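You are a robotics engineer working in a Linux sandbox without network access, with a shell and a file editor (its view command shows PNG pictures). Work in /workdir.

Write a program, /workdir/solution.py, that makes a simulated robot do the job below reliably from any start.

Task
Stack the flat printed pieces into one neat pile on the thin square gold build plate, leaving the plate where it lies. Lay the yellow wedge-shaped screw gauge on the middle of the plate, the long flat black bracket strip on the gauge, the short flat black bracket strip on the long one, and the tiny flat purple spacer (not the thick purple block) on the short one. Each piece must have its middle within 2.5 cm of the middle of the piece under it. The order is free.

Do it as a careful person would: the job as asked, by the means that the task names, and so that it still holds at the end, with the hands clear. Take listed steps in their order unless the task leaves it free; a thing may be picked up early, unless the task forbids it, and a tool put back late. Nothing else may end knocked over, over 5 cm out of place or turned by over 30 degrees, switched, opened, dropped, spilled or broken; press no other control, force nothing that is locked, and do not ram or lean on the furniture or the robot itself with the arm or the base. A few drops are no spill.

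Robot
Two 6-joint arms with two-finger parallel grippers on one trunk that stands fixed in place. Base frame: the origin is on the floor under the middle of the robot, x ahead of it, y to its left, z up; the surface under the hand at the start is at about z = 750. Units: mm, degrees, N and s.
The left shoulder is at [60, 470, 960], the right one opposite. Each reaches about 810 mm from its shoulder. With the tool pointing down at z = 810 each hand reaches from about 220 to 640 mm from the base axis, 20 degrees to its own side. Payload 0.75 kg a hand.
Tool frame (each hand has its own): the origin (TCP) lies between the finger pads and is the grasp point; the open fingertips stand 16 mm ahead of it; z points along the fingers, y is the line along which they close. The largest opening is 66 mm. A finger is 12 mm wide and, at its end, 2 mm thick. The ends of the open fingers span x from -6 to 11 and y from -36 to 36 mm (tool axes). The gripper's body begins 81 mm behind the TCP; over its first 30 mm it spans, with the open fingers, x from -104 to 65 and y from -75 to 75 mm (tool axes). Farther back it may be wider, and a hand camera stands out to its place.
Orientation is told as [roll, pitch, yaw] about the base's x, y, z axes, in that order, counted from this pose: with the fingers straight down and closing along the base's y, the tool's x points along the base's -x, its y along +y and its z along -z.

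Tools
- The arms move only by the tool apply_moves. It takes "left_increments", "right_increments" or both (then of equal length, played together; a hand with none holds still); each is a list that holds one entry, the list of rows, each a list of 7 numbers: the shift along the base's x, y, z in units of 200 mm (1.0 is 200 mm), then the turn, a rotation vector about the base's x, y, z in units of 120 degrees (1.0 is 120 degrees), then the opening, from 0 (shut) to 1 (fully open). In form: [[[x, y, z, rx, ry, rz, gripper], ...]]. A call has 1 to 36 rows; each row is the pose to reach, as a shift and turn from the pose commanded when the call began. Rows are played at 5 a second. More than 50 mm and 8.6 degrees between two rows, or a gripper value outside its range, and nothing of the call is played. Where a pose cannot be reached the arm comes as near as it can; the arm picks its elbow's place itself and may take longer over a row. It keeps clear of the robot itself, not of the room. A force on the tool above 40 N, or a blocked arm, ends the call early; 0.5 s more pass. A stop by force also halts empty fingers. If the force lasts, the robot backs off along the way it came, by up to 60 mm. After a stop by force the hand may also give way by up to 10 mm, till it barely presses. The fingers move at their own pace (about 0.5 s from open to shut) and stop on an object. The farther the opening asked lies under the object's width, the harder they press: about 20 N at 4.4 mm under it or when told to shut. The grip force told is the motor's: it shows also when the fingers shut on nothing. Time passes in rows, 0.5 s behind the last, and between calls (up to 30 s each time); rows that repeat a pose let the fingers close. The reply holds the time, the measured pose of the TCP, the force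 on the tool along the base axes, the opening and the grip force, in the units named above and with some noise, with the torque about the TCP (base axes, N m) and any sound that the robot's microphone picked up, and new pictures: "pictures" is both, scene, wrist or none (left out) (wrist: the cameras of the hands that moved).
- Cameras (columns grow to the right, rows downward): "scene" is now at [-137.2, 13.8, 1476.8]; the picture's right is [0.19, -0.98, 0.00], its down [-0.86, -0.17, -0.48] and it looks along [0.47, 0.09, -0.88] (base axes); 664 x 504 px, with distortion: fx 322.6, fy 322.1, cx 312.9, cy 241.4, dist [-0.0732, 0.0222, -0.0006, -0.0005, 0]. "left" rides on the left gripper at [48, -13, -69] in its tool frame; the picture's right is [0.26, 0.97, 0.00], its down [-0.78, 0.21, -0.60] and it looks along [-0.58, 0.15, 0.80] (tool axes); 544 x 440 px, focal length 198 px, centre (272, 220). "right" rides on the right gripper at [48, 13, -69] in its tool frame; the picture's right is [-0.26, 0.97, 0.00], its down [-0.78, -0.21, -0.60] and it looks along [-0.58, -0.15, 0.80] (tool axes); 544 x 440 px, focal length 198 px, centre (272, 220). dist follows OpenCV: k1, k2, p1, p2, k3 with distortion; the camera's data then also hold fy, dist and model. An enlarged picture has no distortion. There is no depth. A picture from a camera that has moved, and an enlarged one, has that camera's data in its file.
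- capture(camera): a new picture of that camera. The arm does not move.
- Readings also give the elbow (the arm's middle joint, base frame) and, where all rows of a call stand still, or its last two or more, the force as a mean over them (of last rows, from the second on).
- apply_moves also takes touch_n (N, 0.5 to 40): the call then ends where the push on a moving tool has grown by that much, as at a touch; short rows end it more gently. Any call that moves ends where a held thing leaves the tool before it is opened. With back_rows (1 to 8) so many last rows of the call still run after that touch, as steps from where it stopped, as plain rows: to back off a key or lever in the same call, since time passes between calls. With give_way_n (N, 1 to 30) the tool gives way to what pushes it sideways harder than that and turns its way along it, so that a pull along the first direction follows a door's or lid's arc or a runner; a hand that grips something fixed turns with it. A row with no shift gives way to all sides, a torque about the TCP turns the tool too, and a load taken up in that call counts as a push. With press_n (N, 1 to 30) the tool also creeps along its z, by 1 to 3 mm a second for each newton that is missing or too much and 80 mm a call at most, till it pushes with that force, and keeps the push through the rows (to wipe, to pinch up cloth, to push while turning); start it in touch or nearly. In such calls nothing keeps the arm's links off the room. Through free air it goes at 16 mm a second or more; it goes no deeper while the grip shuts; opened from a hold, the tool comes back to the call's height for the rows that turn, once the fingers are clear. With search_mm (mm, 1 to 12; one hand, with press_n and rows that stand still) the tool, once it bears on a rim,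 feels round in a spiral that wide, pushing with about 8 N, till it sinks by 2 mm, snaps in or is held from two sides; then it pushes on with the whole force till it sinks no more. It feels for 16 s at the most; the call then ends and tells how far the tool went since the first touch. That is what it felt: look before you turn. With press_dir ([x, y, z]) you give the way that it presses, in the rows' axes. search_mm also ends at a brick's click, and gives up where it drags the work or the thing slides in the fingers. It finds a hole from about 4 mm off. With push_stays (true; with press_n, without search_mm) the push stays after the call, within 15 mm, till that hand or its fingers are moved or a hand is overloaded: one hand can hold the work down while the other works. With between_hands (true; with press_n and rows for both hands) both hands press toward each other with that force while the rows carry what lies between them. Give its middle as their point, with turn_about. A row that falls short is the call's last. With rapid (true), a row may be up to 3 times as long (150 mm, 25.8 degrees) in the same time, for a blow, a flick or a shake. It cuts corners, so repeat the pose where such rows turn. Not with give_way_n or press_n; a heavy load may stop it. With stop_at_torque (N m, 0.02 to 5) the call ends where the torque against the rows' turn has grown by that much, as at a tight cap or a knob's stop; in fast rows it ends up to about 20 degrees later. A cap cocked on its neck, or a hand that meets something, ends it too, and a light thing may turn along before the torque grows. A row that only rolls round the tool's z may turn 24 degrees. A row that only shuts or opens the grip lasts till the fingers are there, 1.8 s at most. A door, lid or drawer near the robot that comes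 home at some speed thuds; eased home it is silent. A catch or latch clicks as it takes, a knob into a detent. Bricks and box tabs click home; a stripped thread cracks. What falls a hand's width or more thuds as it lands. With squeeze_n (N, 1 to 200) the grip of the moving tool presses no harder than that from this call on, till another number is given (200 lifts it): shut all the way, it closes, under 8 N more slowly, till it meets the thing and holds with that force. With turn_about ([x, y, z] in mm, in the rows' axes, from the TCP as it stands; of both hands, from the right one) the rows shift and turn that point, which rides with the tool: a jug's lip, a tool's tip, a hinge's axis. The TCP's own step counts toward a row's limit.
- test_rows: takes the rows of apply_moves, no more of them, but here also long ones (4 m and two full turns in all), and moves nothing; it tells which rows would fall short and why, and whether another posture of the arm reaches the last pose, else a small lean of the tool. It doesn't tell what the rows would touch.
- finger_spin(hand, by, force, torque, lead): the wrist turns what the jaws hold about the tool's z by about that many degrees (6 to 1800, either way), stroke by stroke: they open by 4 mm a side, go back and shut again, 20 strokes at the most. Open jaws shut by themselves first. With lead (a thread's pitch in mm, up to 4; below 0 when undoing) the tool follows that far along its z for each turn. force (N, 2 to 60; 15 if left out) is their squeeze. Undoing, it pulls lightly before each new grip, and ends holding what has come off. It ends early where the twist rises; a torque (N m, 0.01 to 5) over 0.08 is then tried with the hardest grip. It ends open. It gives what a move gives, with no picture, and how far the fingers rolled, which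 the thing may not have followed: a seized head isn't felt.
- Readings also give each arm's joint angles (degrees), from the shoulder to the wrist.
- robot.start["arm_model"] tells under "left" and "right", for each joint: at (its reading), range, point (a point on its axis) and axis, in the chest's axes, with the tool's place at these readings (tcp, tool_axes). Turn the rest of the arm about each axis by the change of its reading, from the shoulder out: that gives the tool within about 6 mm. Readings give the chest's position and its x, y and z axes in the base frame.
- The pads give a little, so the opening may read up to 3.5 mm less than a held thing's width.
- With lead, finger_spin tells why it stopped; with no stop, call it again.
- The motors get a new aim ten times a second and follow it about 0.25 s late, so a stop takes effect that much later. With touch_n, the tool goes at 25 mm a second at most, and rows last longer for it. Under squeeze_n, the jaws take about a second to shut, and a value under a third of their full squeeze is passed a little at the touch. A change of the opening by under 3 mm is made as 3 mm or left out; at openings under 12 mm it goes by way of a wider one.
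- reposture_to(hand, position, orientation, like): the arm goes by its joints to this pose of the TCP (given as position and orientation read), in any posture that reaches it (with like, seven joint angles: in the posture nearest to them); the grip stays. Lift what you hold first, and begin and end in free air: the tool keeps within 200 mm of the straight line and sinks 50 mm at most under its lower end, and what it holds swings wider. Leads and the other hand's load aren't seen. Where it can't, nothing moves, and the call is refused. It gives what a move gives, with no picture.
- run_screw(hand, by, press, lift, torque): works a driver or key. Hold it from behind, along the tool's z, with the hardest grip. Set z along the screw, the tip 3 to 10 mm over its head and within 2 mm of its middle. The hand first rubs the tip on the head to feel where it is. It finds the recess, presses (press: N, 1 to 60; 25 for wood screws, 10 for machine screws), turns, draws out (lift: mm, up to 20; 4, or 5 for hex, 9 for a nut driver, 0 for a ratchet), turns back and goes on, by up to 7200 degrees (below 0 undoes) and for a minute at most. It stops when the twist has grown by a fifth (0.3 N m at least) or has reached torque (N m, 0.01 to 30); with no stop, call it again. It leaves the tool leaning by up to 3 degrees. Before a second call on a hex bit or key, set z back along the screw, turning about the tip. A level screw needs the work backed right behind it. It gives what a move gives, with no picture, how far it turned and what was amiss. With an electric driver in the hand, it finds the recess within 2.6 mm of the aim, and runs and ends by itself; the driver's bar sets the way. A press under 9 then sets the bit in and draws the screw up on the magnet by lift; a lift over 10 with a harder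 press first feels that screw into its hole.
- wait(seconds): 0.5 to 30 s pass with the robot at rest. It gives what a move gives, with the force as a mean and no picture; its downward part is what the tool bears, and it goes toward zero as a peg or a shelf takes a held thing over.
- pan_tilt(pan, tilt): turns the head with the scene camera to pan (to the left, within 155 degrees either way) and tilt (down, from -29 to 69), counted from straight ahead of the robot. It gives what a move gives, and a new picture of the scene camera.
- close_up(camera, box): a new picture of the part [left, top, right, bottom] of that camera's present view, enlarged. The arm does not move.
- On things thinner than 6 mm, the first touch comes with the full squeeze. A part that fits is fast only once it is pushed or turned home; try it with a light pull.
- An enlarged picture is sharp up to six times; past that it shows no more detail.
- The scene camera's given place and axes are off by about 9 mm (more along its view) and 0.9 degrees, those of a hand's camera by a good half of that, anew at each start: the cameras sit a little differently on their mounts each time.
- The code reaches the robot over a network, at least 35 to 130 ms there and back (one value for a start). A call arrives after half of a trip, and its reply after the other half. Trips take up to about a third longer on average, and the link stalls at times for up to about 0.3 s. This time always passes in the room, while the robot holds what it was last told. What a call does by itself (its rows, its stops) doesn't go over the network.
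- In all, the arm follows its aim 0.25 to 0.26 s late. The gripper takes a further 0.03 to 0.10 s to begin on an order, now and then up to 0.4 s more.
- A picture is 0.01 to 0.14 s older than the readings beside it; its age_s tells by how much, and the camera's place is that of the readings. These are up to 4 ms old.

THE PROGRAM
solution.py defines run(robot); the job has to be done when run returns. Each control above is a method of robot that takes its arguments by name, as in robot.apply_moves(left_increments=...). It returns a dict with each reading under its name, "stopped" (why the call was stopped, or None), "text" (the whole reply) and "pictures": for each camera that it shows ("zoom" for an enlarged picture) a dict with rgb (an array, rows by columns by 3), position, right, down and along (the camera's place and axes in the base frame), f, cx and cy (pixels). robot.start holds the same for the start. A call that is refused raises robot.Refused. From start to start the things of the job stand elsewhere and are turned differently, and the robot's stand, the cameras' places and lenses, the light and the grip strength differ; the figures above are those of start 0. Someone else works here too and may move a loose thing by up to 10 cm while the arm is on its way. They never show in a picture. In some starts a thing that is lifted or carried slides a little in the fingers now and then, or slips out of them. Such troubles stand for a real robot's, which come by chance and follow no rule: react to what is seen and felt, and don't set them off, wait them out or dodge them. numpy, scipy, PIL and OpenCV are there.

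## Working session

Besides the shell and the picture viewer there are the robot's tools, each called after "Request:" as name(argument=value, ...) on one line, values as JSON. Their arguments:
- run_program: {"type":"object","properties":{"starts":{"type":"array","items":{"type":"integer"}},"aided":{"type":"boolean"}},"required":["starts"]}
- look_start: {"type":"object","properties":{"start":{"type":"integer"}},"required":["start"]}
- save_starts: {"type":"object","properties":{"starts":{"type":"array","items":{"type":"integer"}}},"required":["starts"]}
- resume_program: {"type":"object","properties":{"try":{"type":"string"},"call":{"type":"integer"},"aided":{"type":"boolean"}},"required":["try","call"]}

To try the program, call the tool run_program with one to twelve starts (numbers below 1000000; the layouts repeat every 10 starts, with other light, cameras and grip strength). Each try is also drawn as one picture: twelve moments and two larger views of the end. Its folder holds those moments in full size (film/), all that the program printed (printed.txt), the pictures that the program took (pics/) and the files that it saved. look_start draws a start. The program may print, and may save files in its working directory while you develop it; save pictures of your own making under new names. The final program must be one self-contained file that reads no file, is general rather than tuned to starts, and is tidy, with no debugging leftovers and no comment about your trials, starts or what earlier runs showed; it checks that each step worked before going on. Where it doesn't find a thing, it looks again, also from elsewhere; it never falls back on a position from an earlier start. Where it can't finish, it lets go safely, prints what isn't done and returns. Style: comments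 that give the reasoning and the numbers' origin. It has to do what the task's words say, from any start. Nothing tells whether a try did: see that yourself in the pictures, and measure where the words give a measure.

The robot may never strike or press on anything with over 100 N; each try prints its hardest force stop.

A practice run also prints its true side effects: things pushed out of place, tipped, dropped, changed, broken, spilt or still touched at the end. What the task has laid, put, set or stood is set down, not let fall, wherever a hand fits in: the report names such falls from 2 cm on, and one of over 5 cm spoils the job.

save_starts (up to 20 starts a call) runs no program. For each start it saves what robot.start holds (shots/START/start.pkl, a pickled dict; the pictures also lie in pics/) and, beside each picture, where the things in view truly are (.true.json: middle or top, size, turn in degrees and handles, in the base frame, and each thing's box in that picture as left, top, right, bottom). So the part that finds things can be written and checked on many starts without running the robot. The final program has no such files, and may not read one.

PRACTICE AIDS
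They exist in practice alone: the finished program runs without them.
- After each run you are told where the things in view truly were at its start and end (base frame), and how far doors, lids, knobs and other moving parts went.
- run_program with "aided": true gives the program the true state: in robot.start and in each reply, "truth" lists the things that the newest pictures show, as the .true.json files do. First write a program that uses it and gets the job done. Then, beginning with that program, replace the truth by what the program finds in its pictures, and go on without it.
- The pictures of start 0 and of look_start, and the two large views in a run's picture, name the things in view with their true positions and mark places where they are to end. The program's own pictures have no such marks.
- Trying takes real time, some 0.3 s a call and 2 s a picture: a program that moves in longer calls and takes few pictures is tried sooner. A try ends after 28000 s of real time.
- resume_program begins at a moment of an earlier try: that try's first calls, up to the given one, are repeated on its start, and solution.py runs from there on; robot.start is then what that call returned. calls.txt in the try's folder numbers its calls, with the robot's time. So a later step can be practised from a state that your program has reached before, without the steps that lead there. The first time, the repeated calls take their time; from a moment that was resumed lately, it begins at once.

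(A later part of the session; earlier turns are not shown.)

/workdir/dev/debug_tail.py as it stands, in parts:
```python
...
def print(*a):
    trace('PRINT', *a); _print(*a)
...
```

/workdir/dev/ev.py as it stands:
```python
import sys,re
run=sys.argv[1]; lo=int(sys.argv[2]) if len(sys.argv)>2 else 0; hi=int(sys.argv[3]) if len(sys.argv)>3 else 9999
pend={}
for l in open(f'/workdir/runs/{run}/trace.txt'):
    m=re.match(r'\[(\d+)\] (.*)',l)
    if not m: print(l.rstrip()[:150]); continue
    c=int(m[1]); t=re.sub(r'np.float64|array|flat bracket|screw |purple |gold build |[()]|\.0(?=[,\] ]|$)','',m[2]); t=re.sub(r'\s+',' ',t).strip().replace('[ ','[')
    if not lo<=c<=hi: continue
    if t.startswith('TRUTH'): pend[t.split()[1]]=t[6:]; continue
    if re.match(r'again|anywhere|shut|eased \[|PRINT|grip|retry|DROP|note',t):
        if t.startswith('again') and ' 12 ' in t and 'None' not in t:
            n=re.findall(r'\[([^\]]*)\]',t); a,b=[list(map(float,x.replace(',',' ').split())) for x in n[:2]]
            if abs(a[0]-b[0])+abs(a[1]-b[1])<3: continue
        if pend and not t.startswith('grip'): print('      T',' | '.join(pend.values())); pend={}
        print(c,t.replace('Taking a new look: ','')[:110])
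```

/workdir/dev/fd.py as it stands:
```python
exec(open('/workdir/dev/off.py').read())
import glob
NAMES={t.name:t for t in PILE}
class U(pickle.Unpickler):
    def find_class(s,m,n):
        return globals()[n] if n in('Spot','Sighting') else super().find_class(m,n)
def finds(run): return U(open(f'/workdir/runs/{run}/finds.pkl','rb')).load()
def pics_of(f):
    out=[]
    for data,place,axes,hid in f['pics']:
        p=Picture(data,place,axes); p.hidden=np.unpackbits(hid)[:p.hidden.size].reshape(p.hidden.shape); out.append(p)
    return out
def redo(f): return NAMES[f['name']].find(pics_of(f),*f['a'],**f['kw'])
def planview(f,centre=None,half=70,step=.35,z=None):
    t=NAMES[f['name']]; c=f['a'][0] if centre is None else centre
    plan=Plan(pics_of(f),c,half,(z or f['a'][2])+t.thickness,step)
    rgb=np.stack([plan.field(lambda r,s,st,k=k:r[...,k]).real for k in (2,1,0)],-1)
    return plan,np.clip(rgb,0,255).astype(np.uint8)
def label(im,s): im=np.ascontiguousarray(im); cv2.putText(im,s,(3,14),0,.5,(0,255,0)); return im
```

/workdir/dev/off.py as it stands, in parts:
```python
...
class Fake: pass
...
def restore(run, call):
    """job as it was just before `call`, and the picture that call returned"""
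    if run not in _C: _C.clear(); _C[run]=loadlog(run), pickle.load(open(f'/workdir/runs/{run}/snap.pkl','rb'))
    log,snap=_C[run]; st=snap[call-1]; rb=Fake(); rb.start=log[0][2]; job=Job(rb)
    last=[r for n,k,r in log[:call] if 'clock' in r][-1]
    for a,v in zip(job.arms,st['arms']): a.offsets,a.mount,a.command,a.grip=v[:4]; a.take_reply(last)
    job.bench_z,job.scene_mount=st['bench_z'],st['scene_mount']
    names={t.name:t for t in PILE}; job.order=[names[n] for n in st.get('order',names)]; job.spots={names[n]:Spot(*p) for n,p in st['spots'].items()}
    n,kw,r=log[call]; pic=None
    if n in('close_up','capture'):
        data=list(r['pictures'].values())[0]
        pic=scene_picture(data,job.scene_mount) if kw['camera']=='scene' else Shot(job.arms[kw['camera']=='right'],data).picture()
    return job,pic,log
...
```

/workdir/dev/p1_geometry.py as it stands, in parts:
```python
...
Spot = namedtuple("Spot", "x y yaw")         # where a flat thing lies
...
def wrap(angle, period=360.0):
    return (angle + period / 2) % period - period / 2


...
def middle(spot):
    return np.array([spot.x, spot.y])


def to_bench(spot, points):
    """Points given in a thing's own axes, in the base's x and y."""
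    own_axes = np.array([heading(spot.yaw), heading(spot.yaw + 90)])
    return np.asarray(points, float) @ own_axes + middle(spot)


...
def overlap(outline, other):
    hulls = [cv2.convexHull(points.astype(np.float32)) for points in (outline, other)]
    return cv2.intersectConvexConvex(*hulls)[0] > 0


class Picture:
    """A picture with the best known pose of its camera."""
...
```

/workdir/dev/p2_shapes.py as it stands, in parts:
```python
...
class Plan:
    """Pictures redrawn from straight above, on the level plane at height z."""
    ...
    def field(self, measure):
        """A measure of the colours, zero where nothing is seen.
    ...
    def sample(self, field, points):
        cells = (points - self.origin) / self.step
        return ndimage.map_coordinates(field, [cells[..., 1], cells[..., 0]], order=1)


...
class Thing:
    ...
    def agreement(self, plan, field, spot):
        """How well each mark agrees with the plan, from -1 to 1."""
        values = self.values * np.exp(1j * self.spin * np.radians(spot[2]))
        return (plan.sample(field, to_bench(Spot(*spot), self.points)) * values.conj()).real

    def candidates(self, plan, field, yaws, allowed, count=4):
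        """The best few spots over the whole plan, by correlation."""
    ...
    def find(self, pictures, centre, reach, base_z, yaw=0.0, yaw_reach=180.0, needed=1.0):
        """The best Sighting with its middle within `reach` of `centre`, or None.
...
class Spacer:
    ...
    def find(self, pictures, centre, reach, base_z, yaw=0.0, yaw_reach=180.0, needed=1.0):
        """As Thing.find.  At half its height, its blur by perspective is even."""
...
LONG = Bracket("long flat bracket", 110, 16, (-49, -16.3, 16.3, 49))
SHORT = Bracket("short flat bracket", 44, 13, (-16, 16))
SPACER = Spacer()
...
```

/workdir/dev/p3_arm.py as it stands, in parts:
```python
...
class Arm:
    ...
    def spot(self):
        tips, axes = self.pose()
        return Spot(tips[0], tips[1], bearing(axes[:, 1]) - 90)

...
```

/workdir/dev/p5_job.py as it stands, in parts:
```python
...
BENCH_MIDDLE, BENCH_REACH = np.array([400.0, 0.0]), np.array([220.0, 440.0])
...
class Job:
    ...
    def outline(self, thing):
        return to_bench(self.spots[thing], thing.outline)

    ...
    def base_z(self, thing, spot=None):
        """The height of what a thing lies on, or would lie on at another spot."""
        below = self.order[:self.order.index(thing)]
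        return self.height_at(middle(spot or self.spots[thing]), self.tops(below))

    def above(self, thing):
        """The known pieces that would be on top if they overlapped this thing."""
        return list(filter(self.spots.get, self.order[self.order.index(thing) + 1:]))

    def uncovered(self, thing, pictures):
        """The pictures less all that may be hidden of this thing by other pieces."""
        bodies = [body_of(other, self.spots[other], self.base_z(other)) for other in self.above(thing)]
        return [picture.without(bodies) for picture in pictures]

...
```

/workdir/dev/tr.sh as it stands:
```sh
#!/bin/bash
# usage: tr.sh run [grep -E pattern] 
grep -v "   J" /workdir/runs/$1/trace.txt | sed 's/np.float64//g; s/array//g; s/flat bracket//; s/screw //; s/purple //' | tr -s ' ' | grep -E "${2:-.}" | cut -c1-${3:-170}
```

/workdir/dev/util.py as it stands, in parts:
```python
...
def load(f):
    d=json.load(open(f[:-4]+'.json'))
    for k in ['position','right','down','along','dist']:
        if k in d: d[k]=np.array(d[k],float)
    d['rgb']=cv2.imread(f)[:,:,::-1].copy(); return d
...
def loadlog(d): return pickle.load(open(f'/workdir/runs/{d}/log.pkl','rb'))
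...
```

```bash
cd /workdir; python3 dev/ev.py 016_start36 60 620 | grep -v "anywhere .* None" | cut -c1-170
```

```text
      T gauge [304, -53, 772] -96 1 [769, 774]
62 again plate 8 [332.1 -44.9 -97.1] 749 -> [332.8, -40.8, -100.2], 0.78
      T gauge [334, -53, 779] -93 0 [777, 781]
63 DROP gauge [1. -14.]
      T gauge [334, -53, 753] -92 0 [751, 754]
64 PRINT test drop.
75 anywhere gauge [328.7, -53.3, -93. ], 0.85
75 grip long right [0. 0. 0.] [15.5 6. 0. -0.5 96.1]
77 again long 25 [348.9 -189.2 -0.5] 749 -> [349.4, -189.7, -0.5], 0.76
77 grip long right [0. 0. 0.] [15.5 6. 0. -0.5 96.1]
      T long [347, -188, 751] 0 0 [750, 753]
94 shut 15.1 25.4 [1.4 0.4 -1.2]
      T long [291, -49, 779] 97 1 [777, 781]
100 again gauge 8 [328. -53.2 -92.9] 750 -> [328.4, -53. , -92.4], 0.85
      T long [340, -51, 779] 109 1 [777, 781]
101 DROP long [15.3 2.2]
      T long [345, -49, 754] 112 14 [751, 757]
102 PRINT test drop.
113 anywhere long [350.5, -50.2, -69.1], 0.6
113 grip long right [0. 0. 180.] [15.5 6. 0. 111.1 96.2]
115 again long 25 [349.6 -50.2 -68.9] 750 -> [348.2, -49.2, -68.7], 0.67
115 grip long right [0. 0. 180.] [15.5 6. 0. 111.3 96.2]
      T gauge [339, -50, 753] -93 0 [751, 754] | long [357, -45, 754] 106 2 [751, 757] | plate [330, -41, 751] 173 0 [750, 751]
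130 shut 0 19.2 [1.9 2.1 2.8]
      T long [358, -45, 754] 106 11 [751, 757]
136 PRINT the fingers did not close on the long .
148 again long 12 [348.4 -49.3 -68.9] 750 -> [361.4, -45.4, -73.8], 0.5
148 again gauge 12 [328.4 -53.2 -92.8] 750 -> [333.9, -49.5, -93.4], 0.88
148 grip long right [0. 0. 0.] [15.5 6. 0. -73.8 -84.4]
150 again long 25 [361.4 -45.4 -73.8] 750 -> [360.4, -45.6, -74.3], 0.76
150 grip long right [0. 0. 0.] [15.5 4.5 0. -74.3 -84.4]
      T plate [334, -39, 751] 173 0 [750, 751] | long [358, -44, 755] 106 15 [751, 758] | gauge [343, -48, 753] -94 0 [751, 754]
166 shut 14.6 24.3 [0.8 0.1 -1.6]
      T long [300, -61, 785] 96 15 [782, 789]
172 again gauge 8 [333.9 -49.5 -93.4] 750 -> [338.8, -53.6, -93.7], 0.8
      T long [332, -47, 758] 96 15 [754, 761] | gauge [344, -47, 753] -94 0 [751, 754]
189 eased [0.8 1.7 -1.1] 14.6
      T long [332, -46, 755] 95 0 [754, 757]
193 again long 15 [333.9 -49.5 -84.4] 753 -> [335.2, -46.6, -85.1], 0.51
193 grip short left [-8. 0. 0.] [12.5 6. 3. -0.3 -85.1]
198 again short 25 [429.9 202.7 -0.3] 749 -> [429.6, 202.7, -0.4], 0.84
198 grip short left [-8. 0. 0.] [12.5 6. 3. -0.4 -85.1]
      T short [425, 202, 751] 0 0 [750, 753]
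215 shut 12 24.9 [1.9 -1.8 0.2]
      T short [371, 89, 751] -38 0 [750, 752]
220 PRINT the left arm was stopped: stopped in row 10 left hand: the held thing left the tool; the commanded pose 
232 anywhere short [376. , 88.5, -38.9], 0.85
232 again gauge 12 [333.9 -49.5 -93.4] 750 -> [336.7, -46.8, -93.7], 0.82
232 again plate 12 [332.4 -45. -96.9] 749 -> [336.9, -43.4, -97.1], 0.86
232 grip short left [-8. 0. 0.] [12.5 6. 3. -38.7 -85.3]
234 again short 25 [376. 88.5 -38.7] 749 -> [376. , 88.4, -38.6], 0.87
234 grip short left [-8. 0. 0.] [12.5 6. 3. -38.6 -85.3]
      T short [372, 90, 751] -38 0 [750, 753]
249 shut 11.8 24.6 [2. -0.2 0.2]
      T short [300, -56, 778] -85 1 [777, 780]
256 again long 8 [335.4 -46.9 -85.3] 753 -> [335.2, -46.6, -85.2], 0.63
      T short [318, -31, 778] -90 0 [777, 779]
257 DROP short [-15.3 14.2]
      T long [333, -46, 755] 95 0 [754, 757] | short [311, -29, 752] -99 0 [751, 754]
258 PRINT test drop.
269 anywhere short [313.7, -29.5, 80.9], 0.67
269 grip short right [-8. 0. 0.] [12.5 4.5 0. 80.6 94.1]
271 again short 25 [313.1 -29.3 80.6] 750 -> [314. , -29.7, 81.2], 0.53
271 grip short right [-8. 0. 0.] [12.5 3. 0. 81.2 94.1]
      T gauge [338, -45, 753] -94 0 [751, 754] | long [329, -45, 755] 96 0 [754, 757] | short [306, -29, 752] -92 0 [751, 754]
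285 shut 0 19.3 [2.4 -0.3 1.5]
290 PRINT the fingers did not close on the short .
302 again short 12 [314.1 -29.7 81.1] 750 -> [308. , -28.8, 87.1], 0.71
302 again long 12 [335.8 -46.8 -85.9] 753 -> [331.9, -45.1, -84.7], 0.67
302 again gauge 12 [337. -46.9 -94.1] 750 -> [331.7, -44.9, -93.2], 0.87
302 grip short right [-8. 0. 0.] [12.5 4.5 0. 87.1 95.3]
304 again short 25 [308. -28.8 87.1] 750 -> [308.9, -28.9, 87. ], 0.58
304 grip short right [-8. 0. 0.] [12.5 3. 0. 87. 95.3]
      T gauge [333, -43, 753] -93 0 [751, 754] | plate [335, -39, 751] 173 0 [750, 751] | long [324, -43, 755] 97 0 [754, 757] | short [300, -28, 752] -92 0 [751, 754]
319 shut 0 19.4 [2.7 1.9 1.7]
323 PRINT the fingers did not close on the short .
335 again short 12 [309. -28.7 86.9] 750 -> [302.5, -27.9, 87.5], 0.7
335 again long 12 [331.9 -45.1 -84.7] 753 -> [326.6, -43.2, -84.2], 0.64
335 again gauge 12 [331.7 -44.9 -93.2] 750 -> [326.6, -43. , -92.5], 0.89
335 grip short right [-8. 0. 180.] [12.5 4.5 0. -92.5 -84.2]
337 again short 25 [302.5 -27.9 87.5] 750 -> [302.8, -28.3, 87.6], 0.71
337 grip short right [-8. 0. 180.] [12.5 4.5 0. -92.4 -84.2]
      T long [318, -43, 755] 97 0 [754, 757] | gauge [325, -43, 753] -92 0 [751, 754] | short [291, -27, 752] -93 0 [751, 754]
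350 shut 0 18.7 [1.1 0.6 1.7]
354 PRINT the fingers did not close on the short .
366 again short 12 [302.8 -28.2 87.6] 750 -> [293.1, -27.5, 86.4], 0.72
366 again long 12 [326.6 -43.2 -84.2] 753 -> [321.1, -43.4, -83.9], 0.72
366 again gauge 12 [326.6 -43. -92.5] 750 -> [318.3, -43.3, -91.8], 0.86
366 grip short left [0. 0. 180.] [12.5 6. 0. -93.6 -0.4]
368 again short 25 [293.1 -27.5 86.4] 750 -> [293.8, -27.3, 86.1], 0.75
368 grip short left [0. 0. 180.] [12.5 6. 0. -93.9 -0.4]
      T gauge [316, -43, 753] -90 0 [751, 754] | long [309, -43, 755] 96 0 [754, 757] | short [282, -27, 752] -93 0 [751, 754]
381 shut 0 19.8 [-0.4 1.9 2.4]
      T gauge [316, -42, 753] -90 0 [751, 754]
384 PRINT the fingers did not close on the short .
396 again short 12 [293.6 -27.4 86. ] 750 -> [284.1, -27.4, 87. ], 0.72
396 again long 12 [321.1 -43.4 -83.9] 753 -> [312.3, -42.8, -85.1], 0.68
396 again gauge 12 [318.3 -43.3 -91.8] 750 -> [310.2, -42.3, -90.6], 0.82
396 grip long right [0. 0. 180.] [15.5 6. 0. 94.9 -0.3]
398 again long 25 [312.3 -42.8 -85.1] 753 -> [312.4, -42.7, -84.9], 0.39
398 grip long right [0. 0. 180.] [15.5 6. 0. 95.1 -0.3]
      T long [309, -42, 756] 96 1 [754, 757] | gauge [319, -42, 753] -91 0 [751, 754]
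414 shut 14.8 25.2 [-0.6 -1.2 -1.5]
      T long [349, -186, 752] 0 0 [751, 753]
434 eased [1.7 2.1 0.2] 14.8
      T long [350, -186, 751] 0 0 [750, 752]
438 again long 15 [348.9 -189.2 179.7] 749 -> [352. , -186.9, 179.7], 0.8
438 grip gauge right [0.7 -4.3 189. ] [28.8 6. 0. 98.4 102.8]
441 again gauge 25 [310.2 -42.3 -90.6] 750 -> [314.2, -41.8, -91.4], 0.87
441 grip gauge right [0.7 -4.3 189. ] [28.8 6. 0. 97.6 102.8]
      T short [275, -26, 752] -80 0 [751, 754] | gauge [322, -41, 753] -94 0 [751, 754]
454 shut 0 14.8 [0.7 1. 1.5]
      T gauge [322, -42, 753] -94 0 [751, 754]
458 PRINT the fingers did not close on the gauge.
470 again short 12 [284.1 -27.4 87. ] 750 -> [277.3, -25.7, 99.1], 0.7
470 grip gauge right [0.7 -4.3 189. ] [28.8 6. 0. 95. 93. ]
472 again gauge 25 [316.9 -41.4 -94. ] 750 -> [317.6, -41.4, -93.6], 0.85
472 grip gauge right [0.7 -4.3 189. ] [28.8 6. 0. 95.4 93. ]
      T gauge [321, -42, 753] -94 0 [751, 755]
487 shut 29.7 25.4 [-1.3 -1.5 -1.3]
      T gauge [311, -32, 784] -96 1 [782, 786]
496 again plate 8 [337.2 -42.8 -97. ] 749 -> [337.5, -42. , -98.4], 0.92
      T gauge [344, -39, 755] -97 1 [753, 757] | short [275, -25, 752] -80 0 [751, 754]
516 eased [1.8 2.8 0.5] 29.7
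      T gauge [344, -39, 753] -97 0 [751, 754]
520 again gauge 15 [337.2 -42.8 -96. ] 750 -> [339.5, -38.9, -96.5], 0.86
520 grip long right [0. 0. 180.] [15.5 6. 0. -0.2 92.5]
523 again long 25 [351.5 -186.1 179.8] 749 -> [352. , -186.6, 179.7], 0.78
523 grip long right [0. 0. 180.] [15.5 6. 0. -0.3 92.5]
      T long [350, -185, 752] 0 0 [750, 753]
539 shut 15.1 24.8 [0.7 1.1 -1.4]
      T long [302, -33, 779] 93 1 [776, 781]
545 again gauge 8 [339.5 -38.9 -96.5] 750 -> [338.8, -38.4, -96.2], 0.84
      T long [336, -39, 756] 93 0 [754, 757]
562 eased [-0.9 -0.9 -1.2] 15.1
      T long [336, -39, 755] 93 0 [754, 757]
566 again long 15 [339.5 -38.9 -87.5] 753 -> [339.2, -40.1, -87.6], 0.43
566 grip short right [0. 0. 0.] [12.5 6. 0. 99.1 92.4]
569 again short 25 [277.3 -25.7 99.1] 750 -> [278.5, -25.1, 99.1], 0.57
569 grip short right [0. 0. 0.] [12.5 6. 0. 99.1 92.4]
      T gauge [349, -38, 753] -97 0 [751, 754] | plate [341, -38, 751] 173 0 [750, 751] | long [341, -39, 755] 93 0 [754, 757] | short [278, -25, 753] -80 5 [751, 755]
585 shut 11.8 25.3 [1.6 2. -1.2]
      T short [303, -33, 783] -87 5 [781, 785]
593 again long 8 [339.2 -40.1 -87.6] 753 -> [343.8, -39. , -87.8], 0.55
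      T short [344, -39, 763] -88 73 [756, 769] | long [341, -38, 755] 93 0 [754, 756] | plate [340, -38, 751] 173 0 [750, 751]
600 retry descent
      T long [333, -38, 755] 94 0 [754, 757] | short [339, -38, 763] -89 90 [757, 770] | plate [341, -38, 751] 173 0 [750, 751]
604 PRINT the right arm was stopped: stopped in row 3 right hand: the held thing left the tool; the commanded pose
616 again long 12 [343.8 -39. -87.8] 753 -> [335.6, -38.1, -86. ], 0.65
616 again gauge 12 [339.5 -38.9 -96.5] 750 -> None
616 again plate 12 [337.2 -42.8 -97. ] 749 -> [343.3, -41.5, -97.6], 0.85
```

```bash
cd /workdir/dev; cat > t.py <<'E'
exec(open('fd.py').read())
SHORT.sure=LONG.sure=-1
ims=[]
for run,name,call,c,yaw,z in (('016_start33',LONG.name,110,(289,-1),0,753),('016_start33',LONG.name,120,(289,-1),0,753),('016_start31',SHORT.name,228,(320,-77),-54,754.7),('016_start31',LONG.name,366,(330,-158),-69,749.7),('016_start36',LONG.name,113,(350,-50),-69,750),('016_start36',SHORT.name,269,(313,-29),81,750)):
    f=[f for f in finds(run) if f['call']==call and f['name']==name][0]; t=NAMES[name]; P=pics_of(f)
    r=t.find(P,np.array(c,float),10,z,yaw,15,1.0); r2=t.find(P,np.array(c,float),10,z,yaw,15,0.6); r0=t.find(P,np.array(c,float),10,749.,yaw,15,1.0)
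    plan,im=planview(f,centre=c,half=70,step=.3,z=z)
    for p in to_bench(r2.spot,t.outline): cv2.circle(im,tuple(int(v) for v in (p-plan.origin)/plan.step),2,(0,0,255),-1)
    fld=plan.field(t.measure); inv=plan.sample(plan.seen.astype(np.float32), to_bench(r2.spot, t.points))
    print(run,call,round(r0.quality,2),round(r.quality,2),round(r2.quality,2),(np.bincount(t.groups,t.agreement(plan,fld,r2.spot))/(np.bincount(t.groups,inv)+1e-6)).round(2))
    ims.append(label(im,f"{run} {call}"))
cv2.imwrite('m.png',np.vstack([np.hstack(ims[:3]),np.hstack(ims[3:])]))
E
python3 t.py; cd ..; dev/tr.sh 016_start36 "down|TRUTH short|hold|retry" | awk -F'[][]' '$2>=585 && $2<=604'; grep -h liftoff runs/01[456]*/trace.txt | awk '$3>0.4{print $3}' | sort -n | awk '{a[NR]=$1}END{print NR,a[int(NR*.1)],a[int(NR*.5)],a[int(NR*.9)],a[NR]}'
```

```text
016_start33 110 0.42 0.45 0.56 [0.55 0.84 0.83 0.89 0.48 0.27]
016_start33 120 0.0 0.0 0.55 [0.58 0.87 0.86 0.   0.45 0.46]
016_start31 228 0.6 0.55 0.61 [0.95 0.38 0.81 0.92 0.71 0.55]
016_start31 366 0.43 0.42 0.57 [0.94 0.84 0.87 0.19 0.49 0.64]
016_start36 113 0.48 0.46 0.56 [0.89 0.82 0.71 0.78 0.27 0.45]
016_start36 269 0.69 0.69 0.7 [0.88 0.92 0.96 0.93 0.59 0.61]
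[585] TRUTH short [278.0, -25.0, 753.0] -80.0 5 [751.0, 755.0]
[588] TRUTH short [278.0, -25.0, 753.0] -80.0 5 [752.0, 755.0]
[589] TRUTH short [278.0, -25.0, 754.0] -80.0 5 [752.0, 755.0]
[590] TRUTH short [278.0, -24.0, 755.0] -80.0 5 [753.0, 757.0]
[591] TRUTH short [275.0, -29.0, 781.0] -80.0 5 [779.0, 783.0]
[591] hold 11.8 [278.1 -27.9 776.4]
[592] TRUTH short [303.0, -33.0, 783.0] -87.0 5 [781.0, 785.0]
[592] hold 11.8 [305.7 -32.1 778.5]
[594] TRUTH short [341.0, -40.0, 783.0] -87.0 5 [781.0, 785.0]
[595] TRUTH short [342.0, -39.0, 775.0] -87.0 5 [773.0, 777.0]
[595] down [ 1.6 0.6 15.1] [-1.4, -2.0, 6.1]
[596] TRUTH short [342.0, -39.0, 771.0] -87.0 5 [769.0, 772.0]
[596] down [ 1. 0.8 10.8] [1.5, 2.6, 6.0]
[597] TRUTH short [343.0, -39.0, 763.0] -88.0 82 [756.0, 770.0]
[597] down [ 2.3 1.1 11. ] [8.4, 11.2, 11.9]
[598] TRUTH short [343.0, -39.0, 763.0] -88.0 77 [756.0, 770.0]
[598] down [ 3.3 1.2 10.9] [5.6, 5.7, 15.9]
[599] TRUTH short [343.0, -39.0, 763.0] -88.0 76 [756.0, 770.0]
[599] down [ 3.5 1.2 10.9] [6.3, 4.5, 19.0]
[600] TRUTH short [344.0, -39.0, 763.0] -88.0 73 [756.0, 769.0]
[600] down [ 4.1 1.6 10.7] [6.6, 1.9, 23.9]
[600] retry descent
[601] TRUTH short [335.0, -39.0, 763.0] -87.0 86 [756.0, 770.0]
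[602] TRUTH short [340.0, -39.0, 763.0] -88.0 87 [756.0, 770.0]
[602] down [-0.3 0.7 11.4] [3.5, 5.1, 1.1]
[603] TRUTH short [341.0, -39.0, 763.0] -88.0 86 [756.0, 769.0]
[603] down [ 0.2 1.1 11.4] [6.1, 11.0, 11.9]
[604] TRUTH short [339.0, -38.0, 763.0] -89.0 90 [757.0, 770.0]
104 0.43 0.73 2.0 3.06
```

View /workdir/dev/m.png

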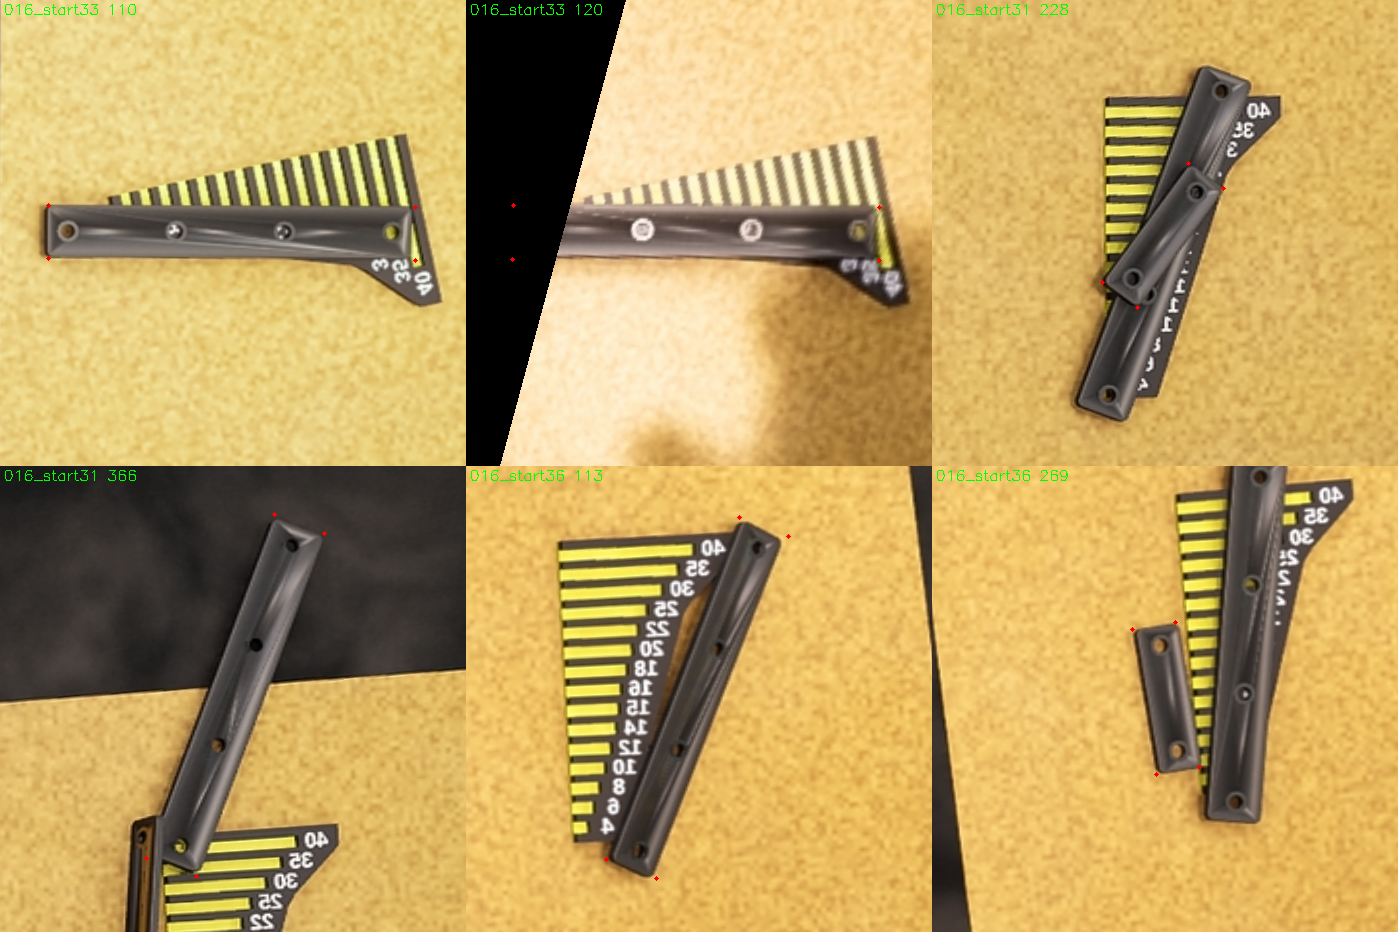

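```bash
cd /workdir/dev; cat > evw.py <<'E'
exec(open('fd.py').read())
from multiprocessing import Pool
SHORT.sure=LONG.sure=-1
def groups(t,P,spot,z):
    plan=Plan(P,middle(spot),t.radius+10,z+t.thickness,.35); fld=plan.field(t.measure)
    r=t.find(P,middle(spot),8,z,spot.yaw,6,1.0)
    if not r or r.quality==0: return None
    inv=plan.sample(plan.seen.astype(np.float32), to_bench(r.spot, t.points))
    return r.spot,np.bincount(t.groups,t.agreement(plan,fld,r.spot))/(np.bincount(t.groups,inv)+1e-6)
def one(run):
    out=[]; fs=finds(run); snap=pickle.load(open(f'/workdir/runs/{run}/snap.pkl','rb')); seen=set()
    rb=Fake(); rb.start=loadlog(run)[0][2]; job=Job(rb)
    calls=sorted({f['call'] for f in fs if len(f['pics'])>1 and f['name']==SPACER.name})
    for call in calls:
        f=[f for f in fs if f['call']==call and f['name']==SPACER.name][0]
        nxt=[g for g in fs if g['call']>=call][-1] if call==calls[-1] else f
        key=str([np.round(np.array(f['truth'][t.name][0])/6).tolist() for t in (LONG,SHORT) if t.name in f['truth']])
        if key in seen: continue
        seen.add(key)
        st=snap[min(k for k in snap if k>=call)] if call<=max(snap) else snap[max(snap)]
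        job.bench_z=st['bench_z']; job.order=[NAMES[n] for n in st['order']]; job.spots={NAMES[n]:Spot(*p) for n,p in st['spots'].items()}
        P0=[Picture(*p[:3]) for p in f['pics']]
        for t in (SHORT,LONG):
            tr=f['truth'].get(t.name)
            if not tr: continue
            P=job.uncovered(t,P0)
            plan=Plan(P,BENCH_MIDDLE,BENCH_REACH+t.radius,job.bench_z+2+t.thickness,t.step); fld=plan.field(t.measure)
            b=int(t.radius/t.step); al=np.zeros(fld.shape,bool); al[b:-b,b:-b]=True
            ys=np.degrees(3*t.step/t.radius)
            for k,c in enumerate(t.candidates(plan,fld,np.arange(-90,90,ys),al,8)):
                g=groups(t,P,c,job.base_z(t,c))
                if g is None: continue
                d=np.linalg.norm(middle(g[0])-tr[0][:2]); 
                out.append((t.name,run,call,k,d,abs(wrap(g[0].yaw-tr[1],180)),tr[0][2],tr[2],tuple(g[0]),g[1],len([o for o in job.above(t) if overlap(job.outline(o),to_bench(g[0],t.outline))])))
    return out
runs=[r.split('/')[-1] for r in sorted(glob.glob('/workdir/runs/01[4-6]*'))]
with Pool(2) as p: res=sum(p.map(one,runs,1),[])
pickle.dump(res,open('evw.pkl','wb')); print(len(res))
E
time python3 evw.py
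```

```text
306
real	3m14.827s
user	5m50.182s
sys	0m5.857s
```

```bash
cd /workdir/dev; ls -la; wc -l p*.py; cat p0_head.py p1_geometry.py
```

```text
total 12220
drwxr-xr-x 2 agent agent    4096 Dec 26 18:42 .
drwxr-xr-x 7 agent agent    4096 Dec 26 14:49 ..
-rw-r--r-- 1 agent agent    2498 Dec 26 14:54 base.py
-rw-r--r-- 1 agent agent     626 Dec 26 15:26 build.py
-rw-r--r-- 1 agent agent    3505 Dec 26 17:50 debug_tail.py
-rw-r--r-- 1 agent agent     371 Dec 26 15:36 e1.py
-rw-r--r-- 1 agent agent     998 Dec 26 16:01 e2.py
-rw-r--r-- 1 agent agent    1064 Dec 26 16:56 e3.py
-rw-r--r-- 1 agent agent     794 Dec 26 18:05 e4.py
-rw-r--r-- 1 agent agent    1003 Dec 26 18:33 ev.py
-rw-r--r-- 1 agent agent     635 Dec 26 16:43 evalg.py
-rw-r--r-- 1 agent agent    1752 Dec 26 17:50 evs.py
-rw-r--r-- 1 agent agent    1331 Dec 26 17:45 evs2.py
-rw-r--r-- 1 agent agent   64476 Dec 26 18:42 evw.pkl
-rw-r--r-- 1 agent agent    2352 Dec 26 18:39 evw.py
-rw-r--r-- 1 agent agent     993 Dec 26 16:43 fd.py
-rw-r--r-- 1 agent agent    1208 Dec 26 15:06 fing.py
-rw-r--r-- 1 agent agent    2599 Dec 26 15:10 fing2.py
-rw-r--r-- 1 agent agent    2942 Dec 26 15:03 kin.py
-rw-r--r-- 1 agent agent 1704593 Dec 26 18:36 m.png
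-rw-r--r-- 1 agent agent 2975938 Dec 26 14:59 m2.png
-rw-r--r-- 1 agent agent     820 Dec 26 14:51 mont.py
-rw-r--r-- 1 agent agent    1862 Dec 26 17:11 off.py
-rw-r--r-- 1 agent agent     697 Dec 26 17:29 p0_head.py
-rw-r--r-- 1 agent agent    9225 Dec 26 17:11 p1_geometry.py
-rw-r--r-- 1 agent agent   16321 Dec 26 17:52 p2_shapes.py
-rw-r--r-- 1 agent agent   15199 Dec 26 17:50 p3_arm.py
-rw-r--r-- 1 agent agent    5213 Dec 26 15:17 p4_calib.py
-rw-r--r-- 1 agent agent   23899 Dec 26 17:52 p5_job.py
-rw-r--r-- 1 agent agent    4568 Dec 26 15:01 pnp.py
-rw-r--r-- 1 agent agent  271721 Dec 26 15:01 pnp_003.pkl
-rw-r--r-- 1 agent agent 3680881 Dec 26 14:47 scenes0.png
-rw-r--r-- 1 agent agent 3598914 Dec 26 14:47 scenes1.png
-rw-r--r-- 1 agent agent     554 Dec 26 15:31 show.py
-rw-r--r-- 1 agent agent    1293 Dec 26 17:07 slides.py
-rw-r--r-- 1 agent agent    1197 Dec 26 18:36 t.py
-rw-r--r-- 1 agent agent     798 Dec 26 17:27 t2.py
-rw-r--r-- 1 agent agent    2097 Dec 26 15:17 t_cal.py
-rw-r--r-- 1 agent agent     778 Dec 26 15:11 t_find.py
-rwxr-xr-x 1 agent agent     223 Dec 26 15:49 tr.sh
-rw-r--r-- 1 agent agent    2705 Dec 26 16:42 util.py
   12 p0_head.py
  217 p1_geometry.py
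  316 p2_shapes.py
  311 p3_arm.py
   96 p4_calib.py
  471 p5_job.py
   72 pnp.py
 1495 total
"""Stack the screw gauge, the two flat brackets and the spacer on the build plate.

The pieces are only 2 to 7 mm thick, so each is pinched by its edges with the
fingertips resting on what it lies on, and is set down by touch in the same way.

1. Both hands look at the plate, which tells where they truly are.
2. The scene camera finds the pieces, and shows how much of the pile stands.
3. The next piece is looked at from close by, picked up and carried low.  The
   hand looks at the pile, lays the piece on along it, and looks at the result.
4. After any mishap the hands let go safely and the job goes on from step 2.
   It ends when step 2, with the hands away, finds the pile complete.
"""
import itertools
from collections import namedtuple

import cv2
import numpy as np
from scipy import fft, ndimage
from scipy.spatial.transform import Rotation

# ---------------------------------------------------------------------------
# Geometry.  Lengths are in mm and angles in degrees throughout.
# ---------------------------------------------------------------------------

BENCH_Z = 750.0                      # from the task; refined by sight and touch
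UP = np.array([0.0, 0.0, 1.0])
FINGERS_DOWN = np.diag([-1.0, 1.0, -1.0])    # tool axes at orientation 0, 0, 0

Spot = namedtuple("Spot", "x y yaw")         # where a flat thing lies


def turn(vector):
    """Rotation matrix of a rotation vector."""
    return Rotation.from_rotvec(vector, degrees=True).as_matrix()


def turn_between(start, end):
    """Rotation vector, in base axes, that takes one set of axes to another."""
    return Rotation.from_matrix(end @ start.T).as_rotvec(degrees=True)


def wrap(angle, period=360.0):
    return (angle + period / 2) % period - period / 2


def heading(yaw):
    return np.array([np.cos(np.radians(yaw)), np.sin(np.radians(yaw))])


def bearing(vector):
    return float(np.degrees(np.arctan2(vector[1], vector[0])))


def middle(spot):
    return np.array([spot.x, spot.y])


def to_bench(spot, points):
    """Points given in a thing's own axes, in the base's x and y."""
    own_axes = np.array([heading(spot.yaw), heading(spot.yaw + 90)])
    return np.asarray(points, float) @ own_axes + middle(spot)


def to_own(spot, points):
    own_axes = np.array([heading(spot.yaw), heading(spot.yaw + 90)])
    return (np.asarray(points, float) - middle(spot)) @ own_axes.T


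def at_height(points, z):
    points = np.asarray(points, float)
    return np.concatenate([points, np.full(points.shape[:-1] + (1,), z)], axis=-1)


def rectangle(length, width):
    return np.array([[-1, -1], [1, -1], [1, 1], [-1, 1]]) * [length / 2, width / 2]


def along_lines(lines, spacing, inset=0.0):
    """Evenly spaced points on straight lines, and each line's direction."""
    points, directions = [], []
    for start, end in lines:
        start, end = np.array(start, float), np.array(end, float)
        length = np.linalg.norm(end - start)
        count = max(2, int((length - 2 * inset) / spacing) + 1)
        for distance in np.linspace(inset, length - inset, count):
            points.append(start + (end - start) * distance / length)
            directions.append((end - start) / length)
    return np.array(points), np.array(directions)


def sides(outline):
    return list(zip(outline, np.roll(outline, -1, axis=0)))


def gap_to(outline, point):
    """Distance of a point from an outline, negative inside it."""
    return -cv2.pointPolygonTest(outline.astype(np.float32), tuple(map(float, point)), True)


def overlap(outline, other):
    hulls = [cv2.convexHull(points.astype(np.float32)) for points in (outline, other)]
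    return cv2.intersectConvexConvex(*hulls)[0] > 0


class Picture:
    """A picture with the best known pose of its camera."""

    def __init__(self, data, place=None, axes=None):
        self.data = data
        self.rgb = data["rgb"]
        self.place = np.array(data["position"], float) if place is None else place
        told = np.array([data["right"], data["down"], data["along"]], float).T
        self.axes = told if axes is None else axes
        self.hidden = np.zeros(self.rgb.shape[:2], np.uint8)

    def project(self, points):
        """Pixels of base-frame points; far outside for points behind the camera."""
        data = self.data
        local = (np.asarray(points, float) - self.place) @ self.axes
        depth = np.maximum(local[..., 2], 1e-3)
        x, y = np.clip(local[..., 0] / depth, -20, 20), np.clip(local[..., 1] / depth, -20, 20)
        if data.get("dist") is not None:
            k1, k2, p1, p2, k3 = data["dist"]
            r2 = np.minimum(x * x + y * y, 3.0)      # the lens model holds only in view
            radial = 1 + k1 * r2 + k2 * r2 ** 2 + k3 * r2 ** 3
            x, y = (x * radial + 2 * p1 * x * y + p2 * (r2 + 2 * x * x),
                    y * radial + 2 * p2 * x * y + p1 * (r2 + 2 * y * y))
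        return np.stack([data["f"] * x + data["cx"],
                         data.get("fy", data["f"]) * y + data["cy"]], axis=-1)

    def shows(self, pixels, margin=2):
        """Which pixels lie inside the picture and are not hidden."""
        height, width = self.hidden.shape
        u, v = pixels[..., 0], pixels[..., 1]
        inside = (u >= margin) & (u < width - margin) & (v >= margin) & (v < height - margin)
        rows, columns = np.clip(v, 0, height - 1).astype(int), np.clip(u, 0, width - 1).astype(int)
        return inside & (self.hidden[rows, columns] == 0)

    def without(self, bodies):
        """This picture less what lies behind some convex bodies, each given by its corners."""
        picture = Picture(self.data, self.place, self.axes)
        picture.hidden |= self.hidden
        for corners in bodies:
            pixels = np.round(self.project(corners)).astype(np.int32)
            cv2.fillConvexPoly(picture.hidden, cv2.convexHull(pixels), 1)
        return picture

    def box_around(self, points):
        """The close_up box that takes in these points, in the picture's proportions."""
        height, width = self.hidden.shape
        pixels = np.clip(self.project(points), 0, [width, height])
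        low, high = pixels.min(axis=0), pixels.max(axis=0)
        # Enlarging more than six times shows no more detail.
        share = np.clip(max((high - low) / [width, height]), 1 / 6, 1)
        size = share * np.array([width, height])
        corner = np.clip((low + high - size) / 2, 0, [width, height] - size)
        return [int(value) for value in (*corner, *(corner + size))]


def goldness(rgb):
    """High on yellow and gold, near zero on anything grey, be it dark or glaring."""
    rgb = rgb.astype(np.float32)
    return (rgb[..., 0] + rgb[..., 1]) / 2 - rgb[..., 2]


# A set of model edges in one picture: `where` maps the unknowns to the pixels
# of the edge points and of points a little ahead on each edge; `image` falls
# across every edge from its left to its right, as seen in the picture's plane;
# `reach` scales the search width with the picture's enlargement.
Edges = namedtuple("Edges", "picture image where reach")


def edge_normals(pixels, ahead):
    tangent = ahead - pixels
    tangent /= np.linalg.norm(tangent, axis=-1, keepdims=True) + 1e-9
    return np.stack([-tangent[..., 1], tangent[..., 0]], axis=-1)


def nearest_edges(edges, unknowns, width):
    """Look across each model edge for the steepest fall in the image.

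    Returns the normals, the pixels found, whether each point is in view and
    whether an edge was found there.
    """
    pixels, ahead = edges.where(unknowns)
    normals = edge_normals(pixels, ahead)
    steps = np.arange(-width, width + 0.1, 0.5) * edges.reach
    probes = pixels[:, None] + steps[:, None] * normals[:, None]
    profile = ndimage.map_coordinates(edges.image, [probes[..., 1], probes[..., 0]],
                                      order=1, mode="nearest")
    fall = -np.gradient(profile, axis=1) * edges.picture.shows(probes)
    peak = fall.argmax(axis=1)
    # The centre of the fall's upper half gives the edge to a fraction of a pixel.
    near = np.abs(np.arange(len(steps)) - peak[:, None]) <= 4
    mass = np.maximum(fall - fall.max(axis=1, keepdims=True) / 2, 0) * near
    offset = (mass * steps).sum(axis=1) / (mass.sum(axis=1) + 1e-9)
    in_view = edges.picture.shows(pixels, margin=4)
    # Grain and the plate's speckle fall by less than 3 grey levels a step.
    found = in_view & (fall.max(axis=1) > 3) & (peak > 0) & (peak < len(steps) - 1)
    return normals, pixels + offset[:, None] * normals, in_view, found


def fit_edges(edge_sets, start, expected, spread, widths=(16, 12, 8, 6, 4, 3, 3, 3)):
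    """Move the unknowns till the model edges lie on the pictures' edges.

    Gauss-Newton with a narrowing search, outliers weighted down, and a prior
    `expected` +- `spread`.  Returns the unknowns and, for each edge set, how
    many points were in view and how many of them fit within a pixel.
    """
    unknowns = np.array(start, float)
    for width in widths:
        normal_matrix = np.diag(1 / spread ** 2)
        right_side = (expected - unknowns) / spread ** 2
        tally = []
        for edges in edge_sets:
            normals, targets, in_view, found = nearest_edges(edges, unknowns, width)

            def misses(values):
                return ((targets - edges.where(values)[0]) * normals).sum(axis=1) / edges.reach

            miss = misses(unknowns)
            slopes = np.array([(miss - misses(unknowns + step)) / 0.01
                               for step in 0.01 * np.eye(len(unknowns))]).T
            weight = found / (1 + (miss / (width / 3)) ** 2) ** 2
            normal_matrix += slopes.T @ (slopes * weight[:, None])
            right_side += slopes.T @ (weight * miss)
            tally.append((in_view.sum(), (found & (np.abs(miss) < 1)).sum()))
        unknowns += np.linalg.solve(normal_matrix, right_side)
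    return unknowns, np.array(tally)
```

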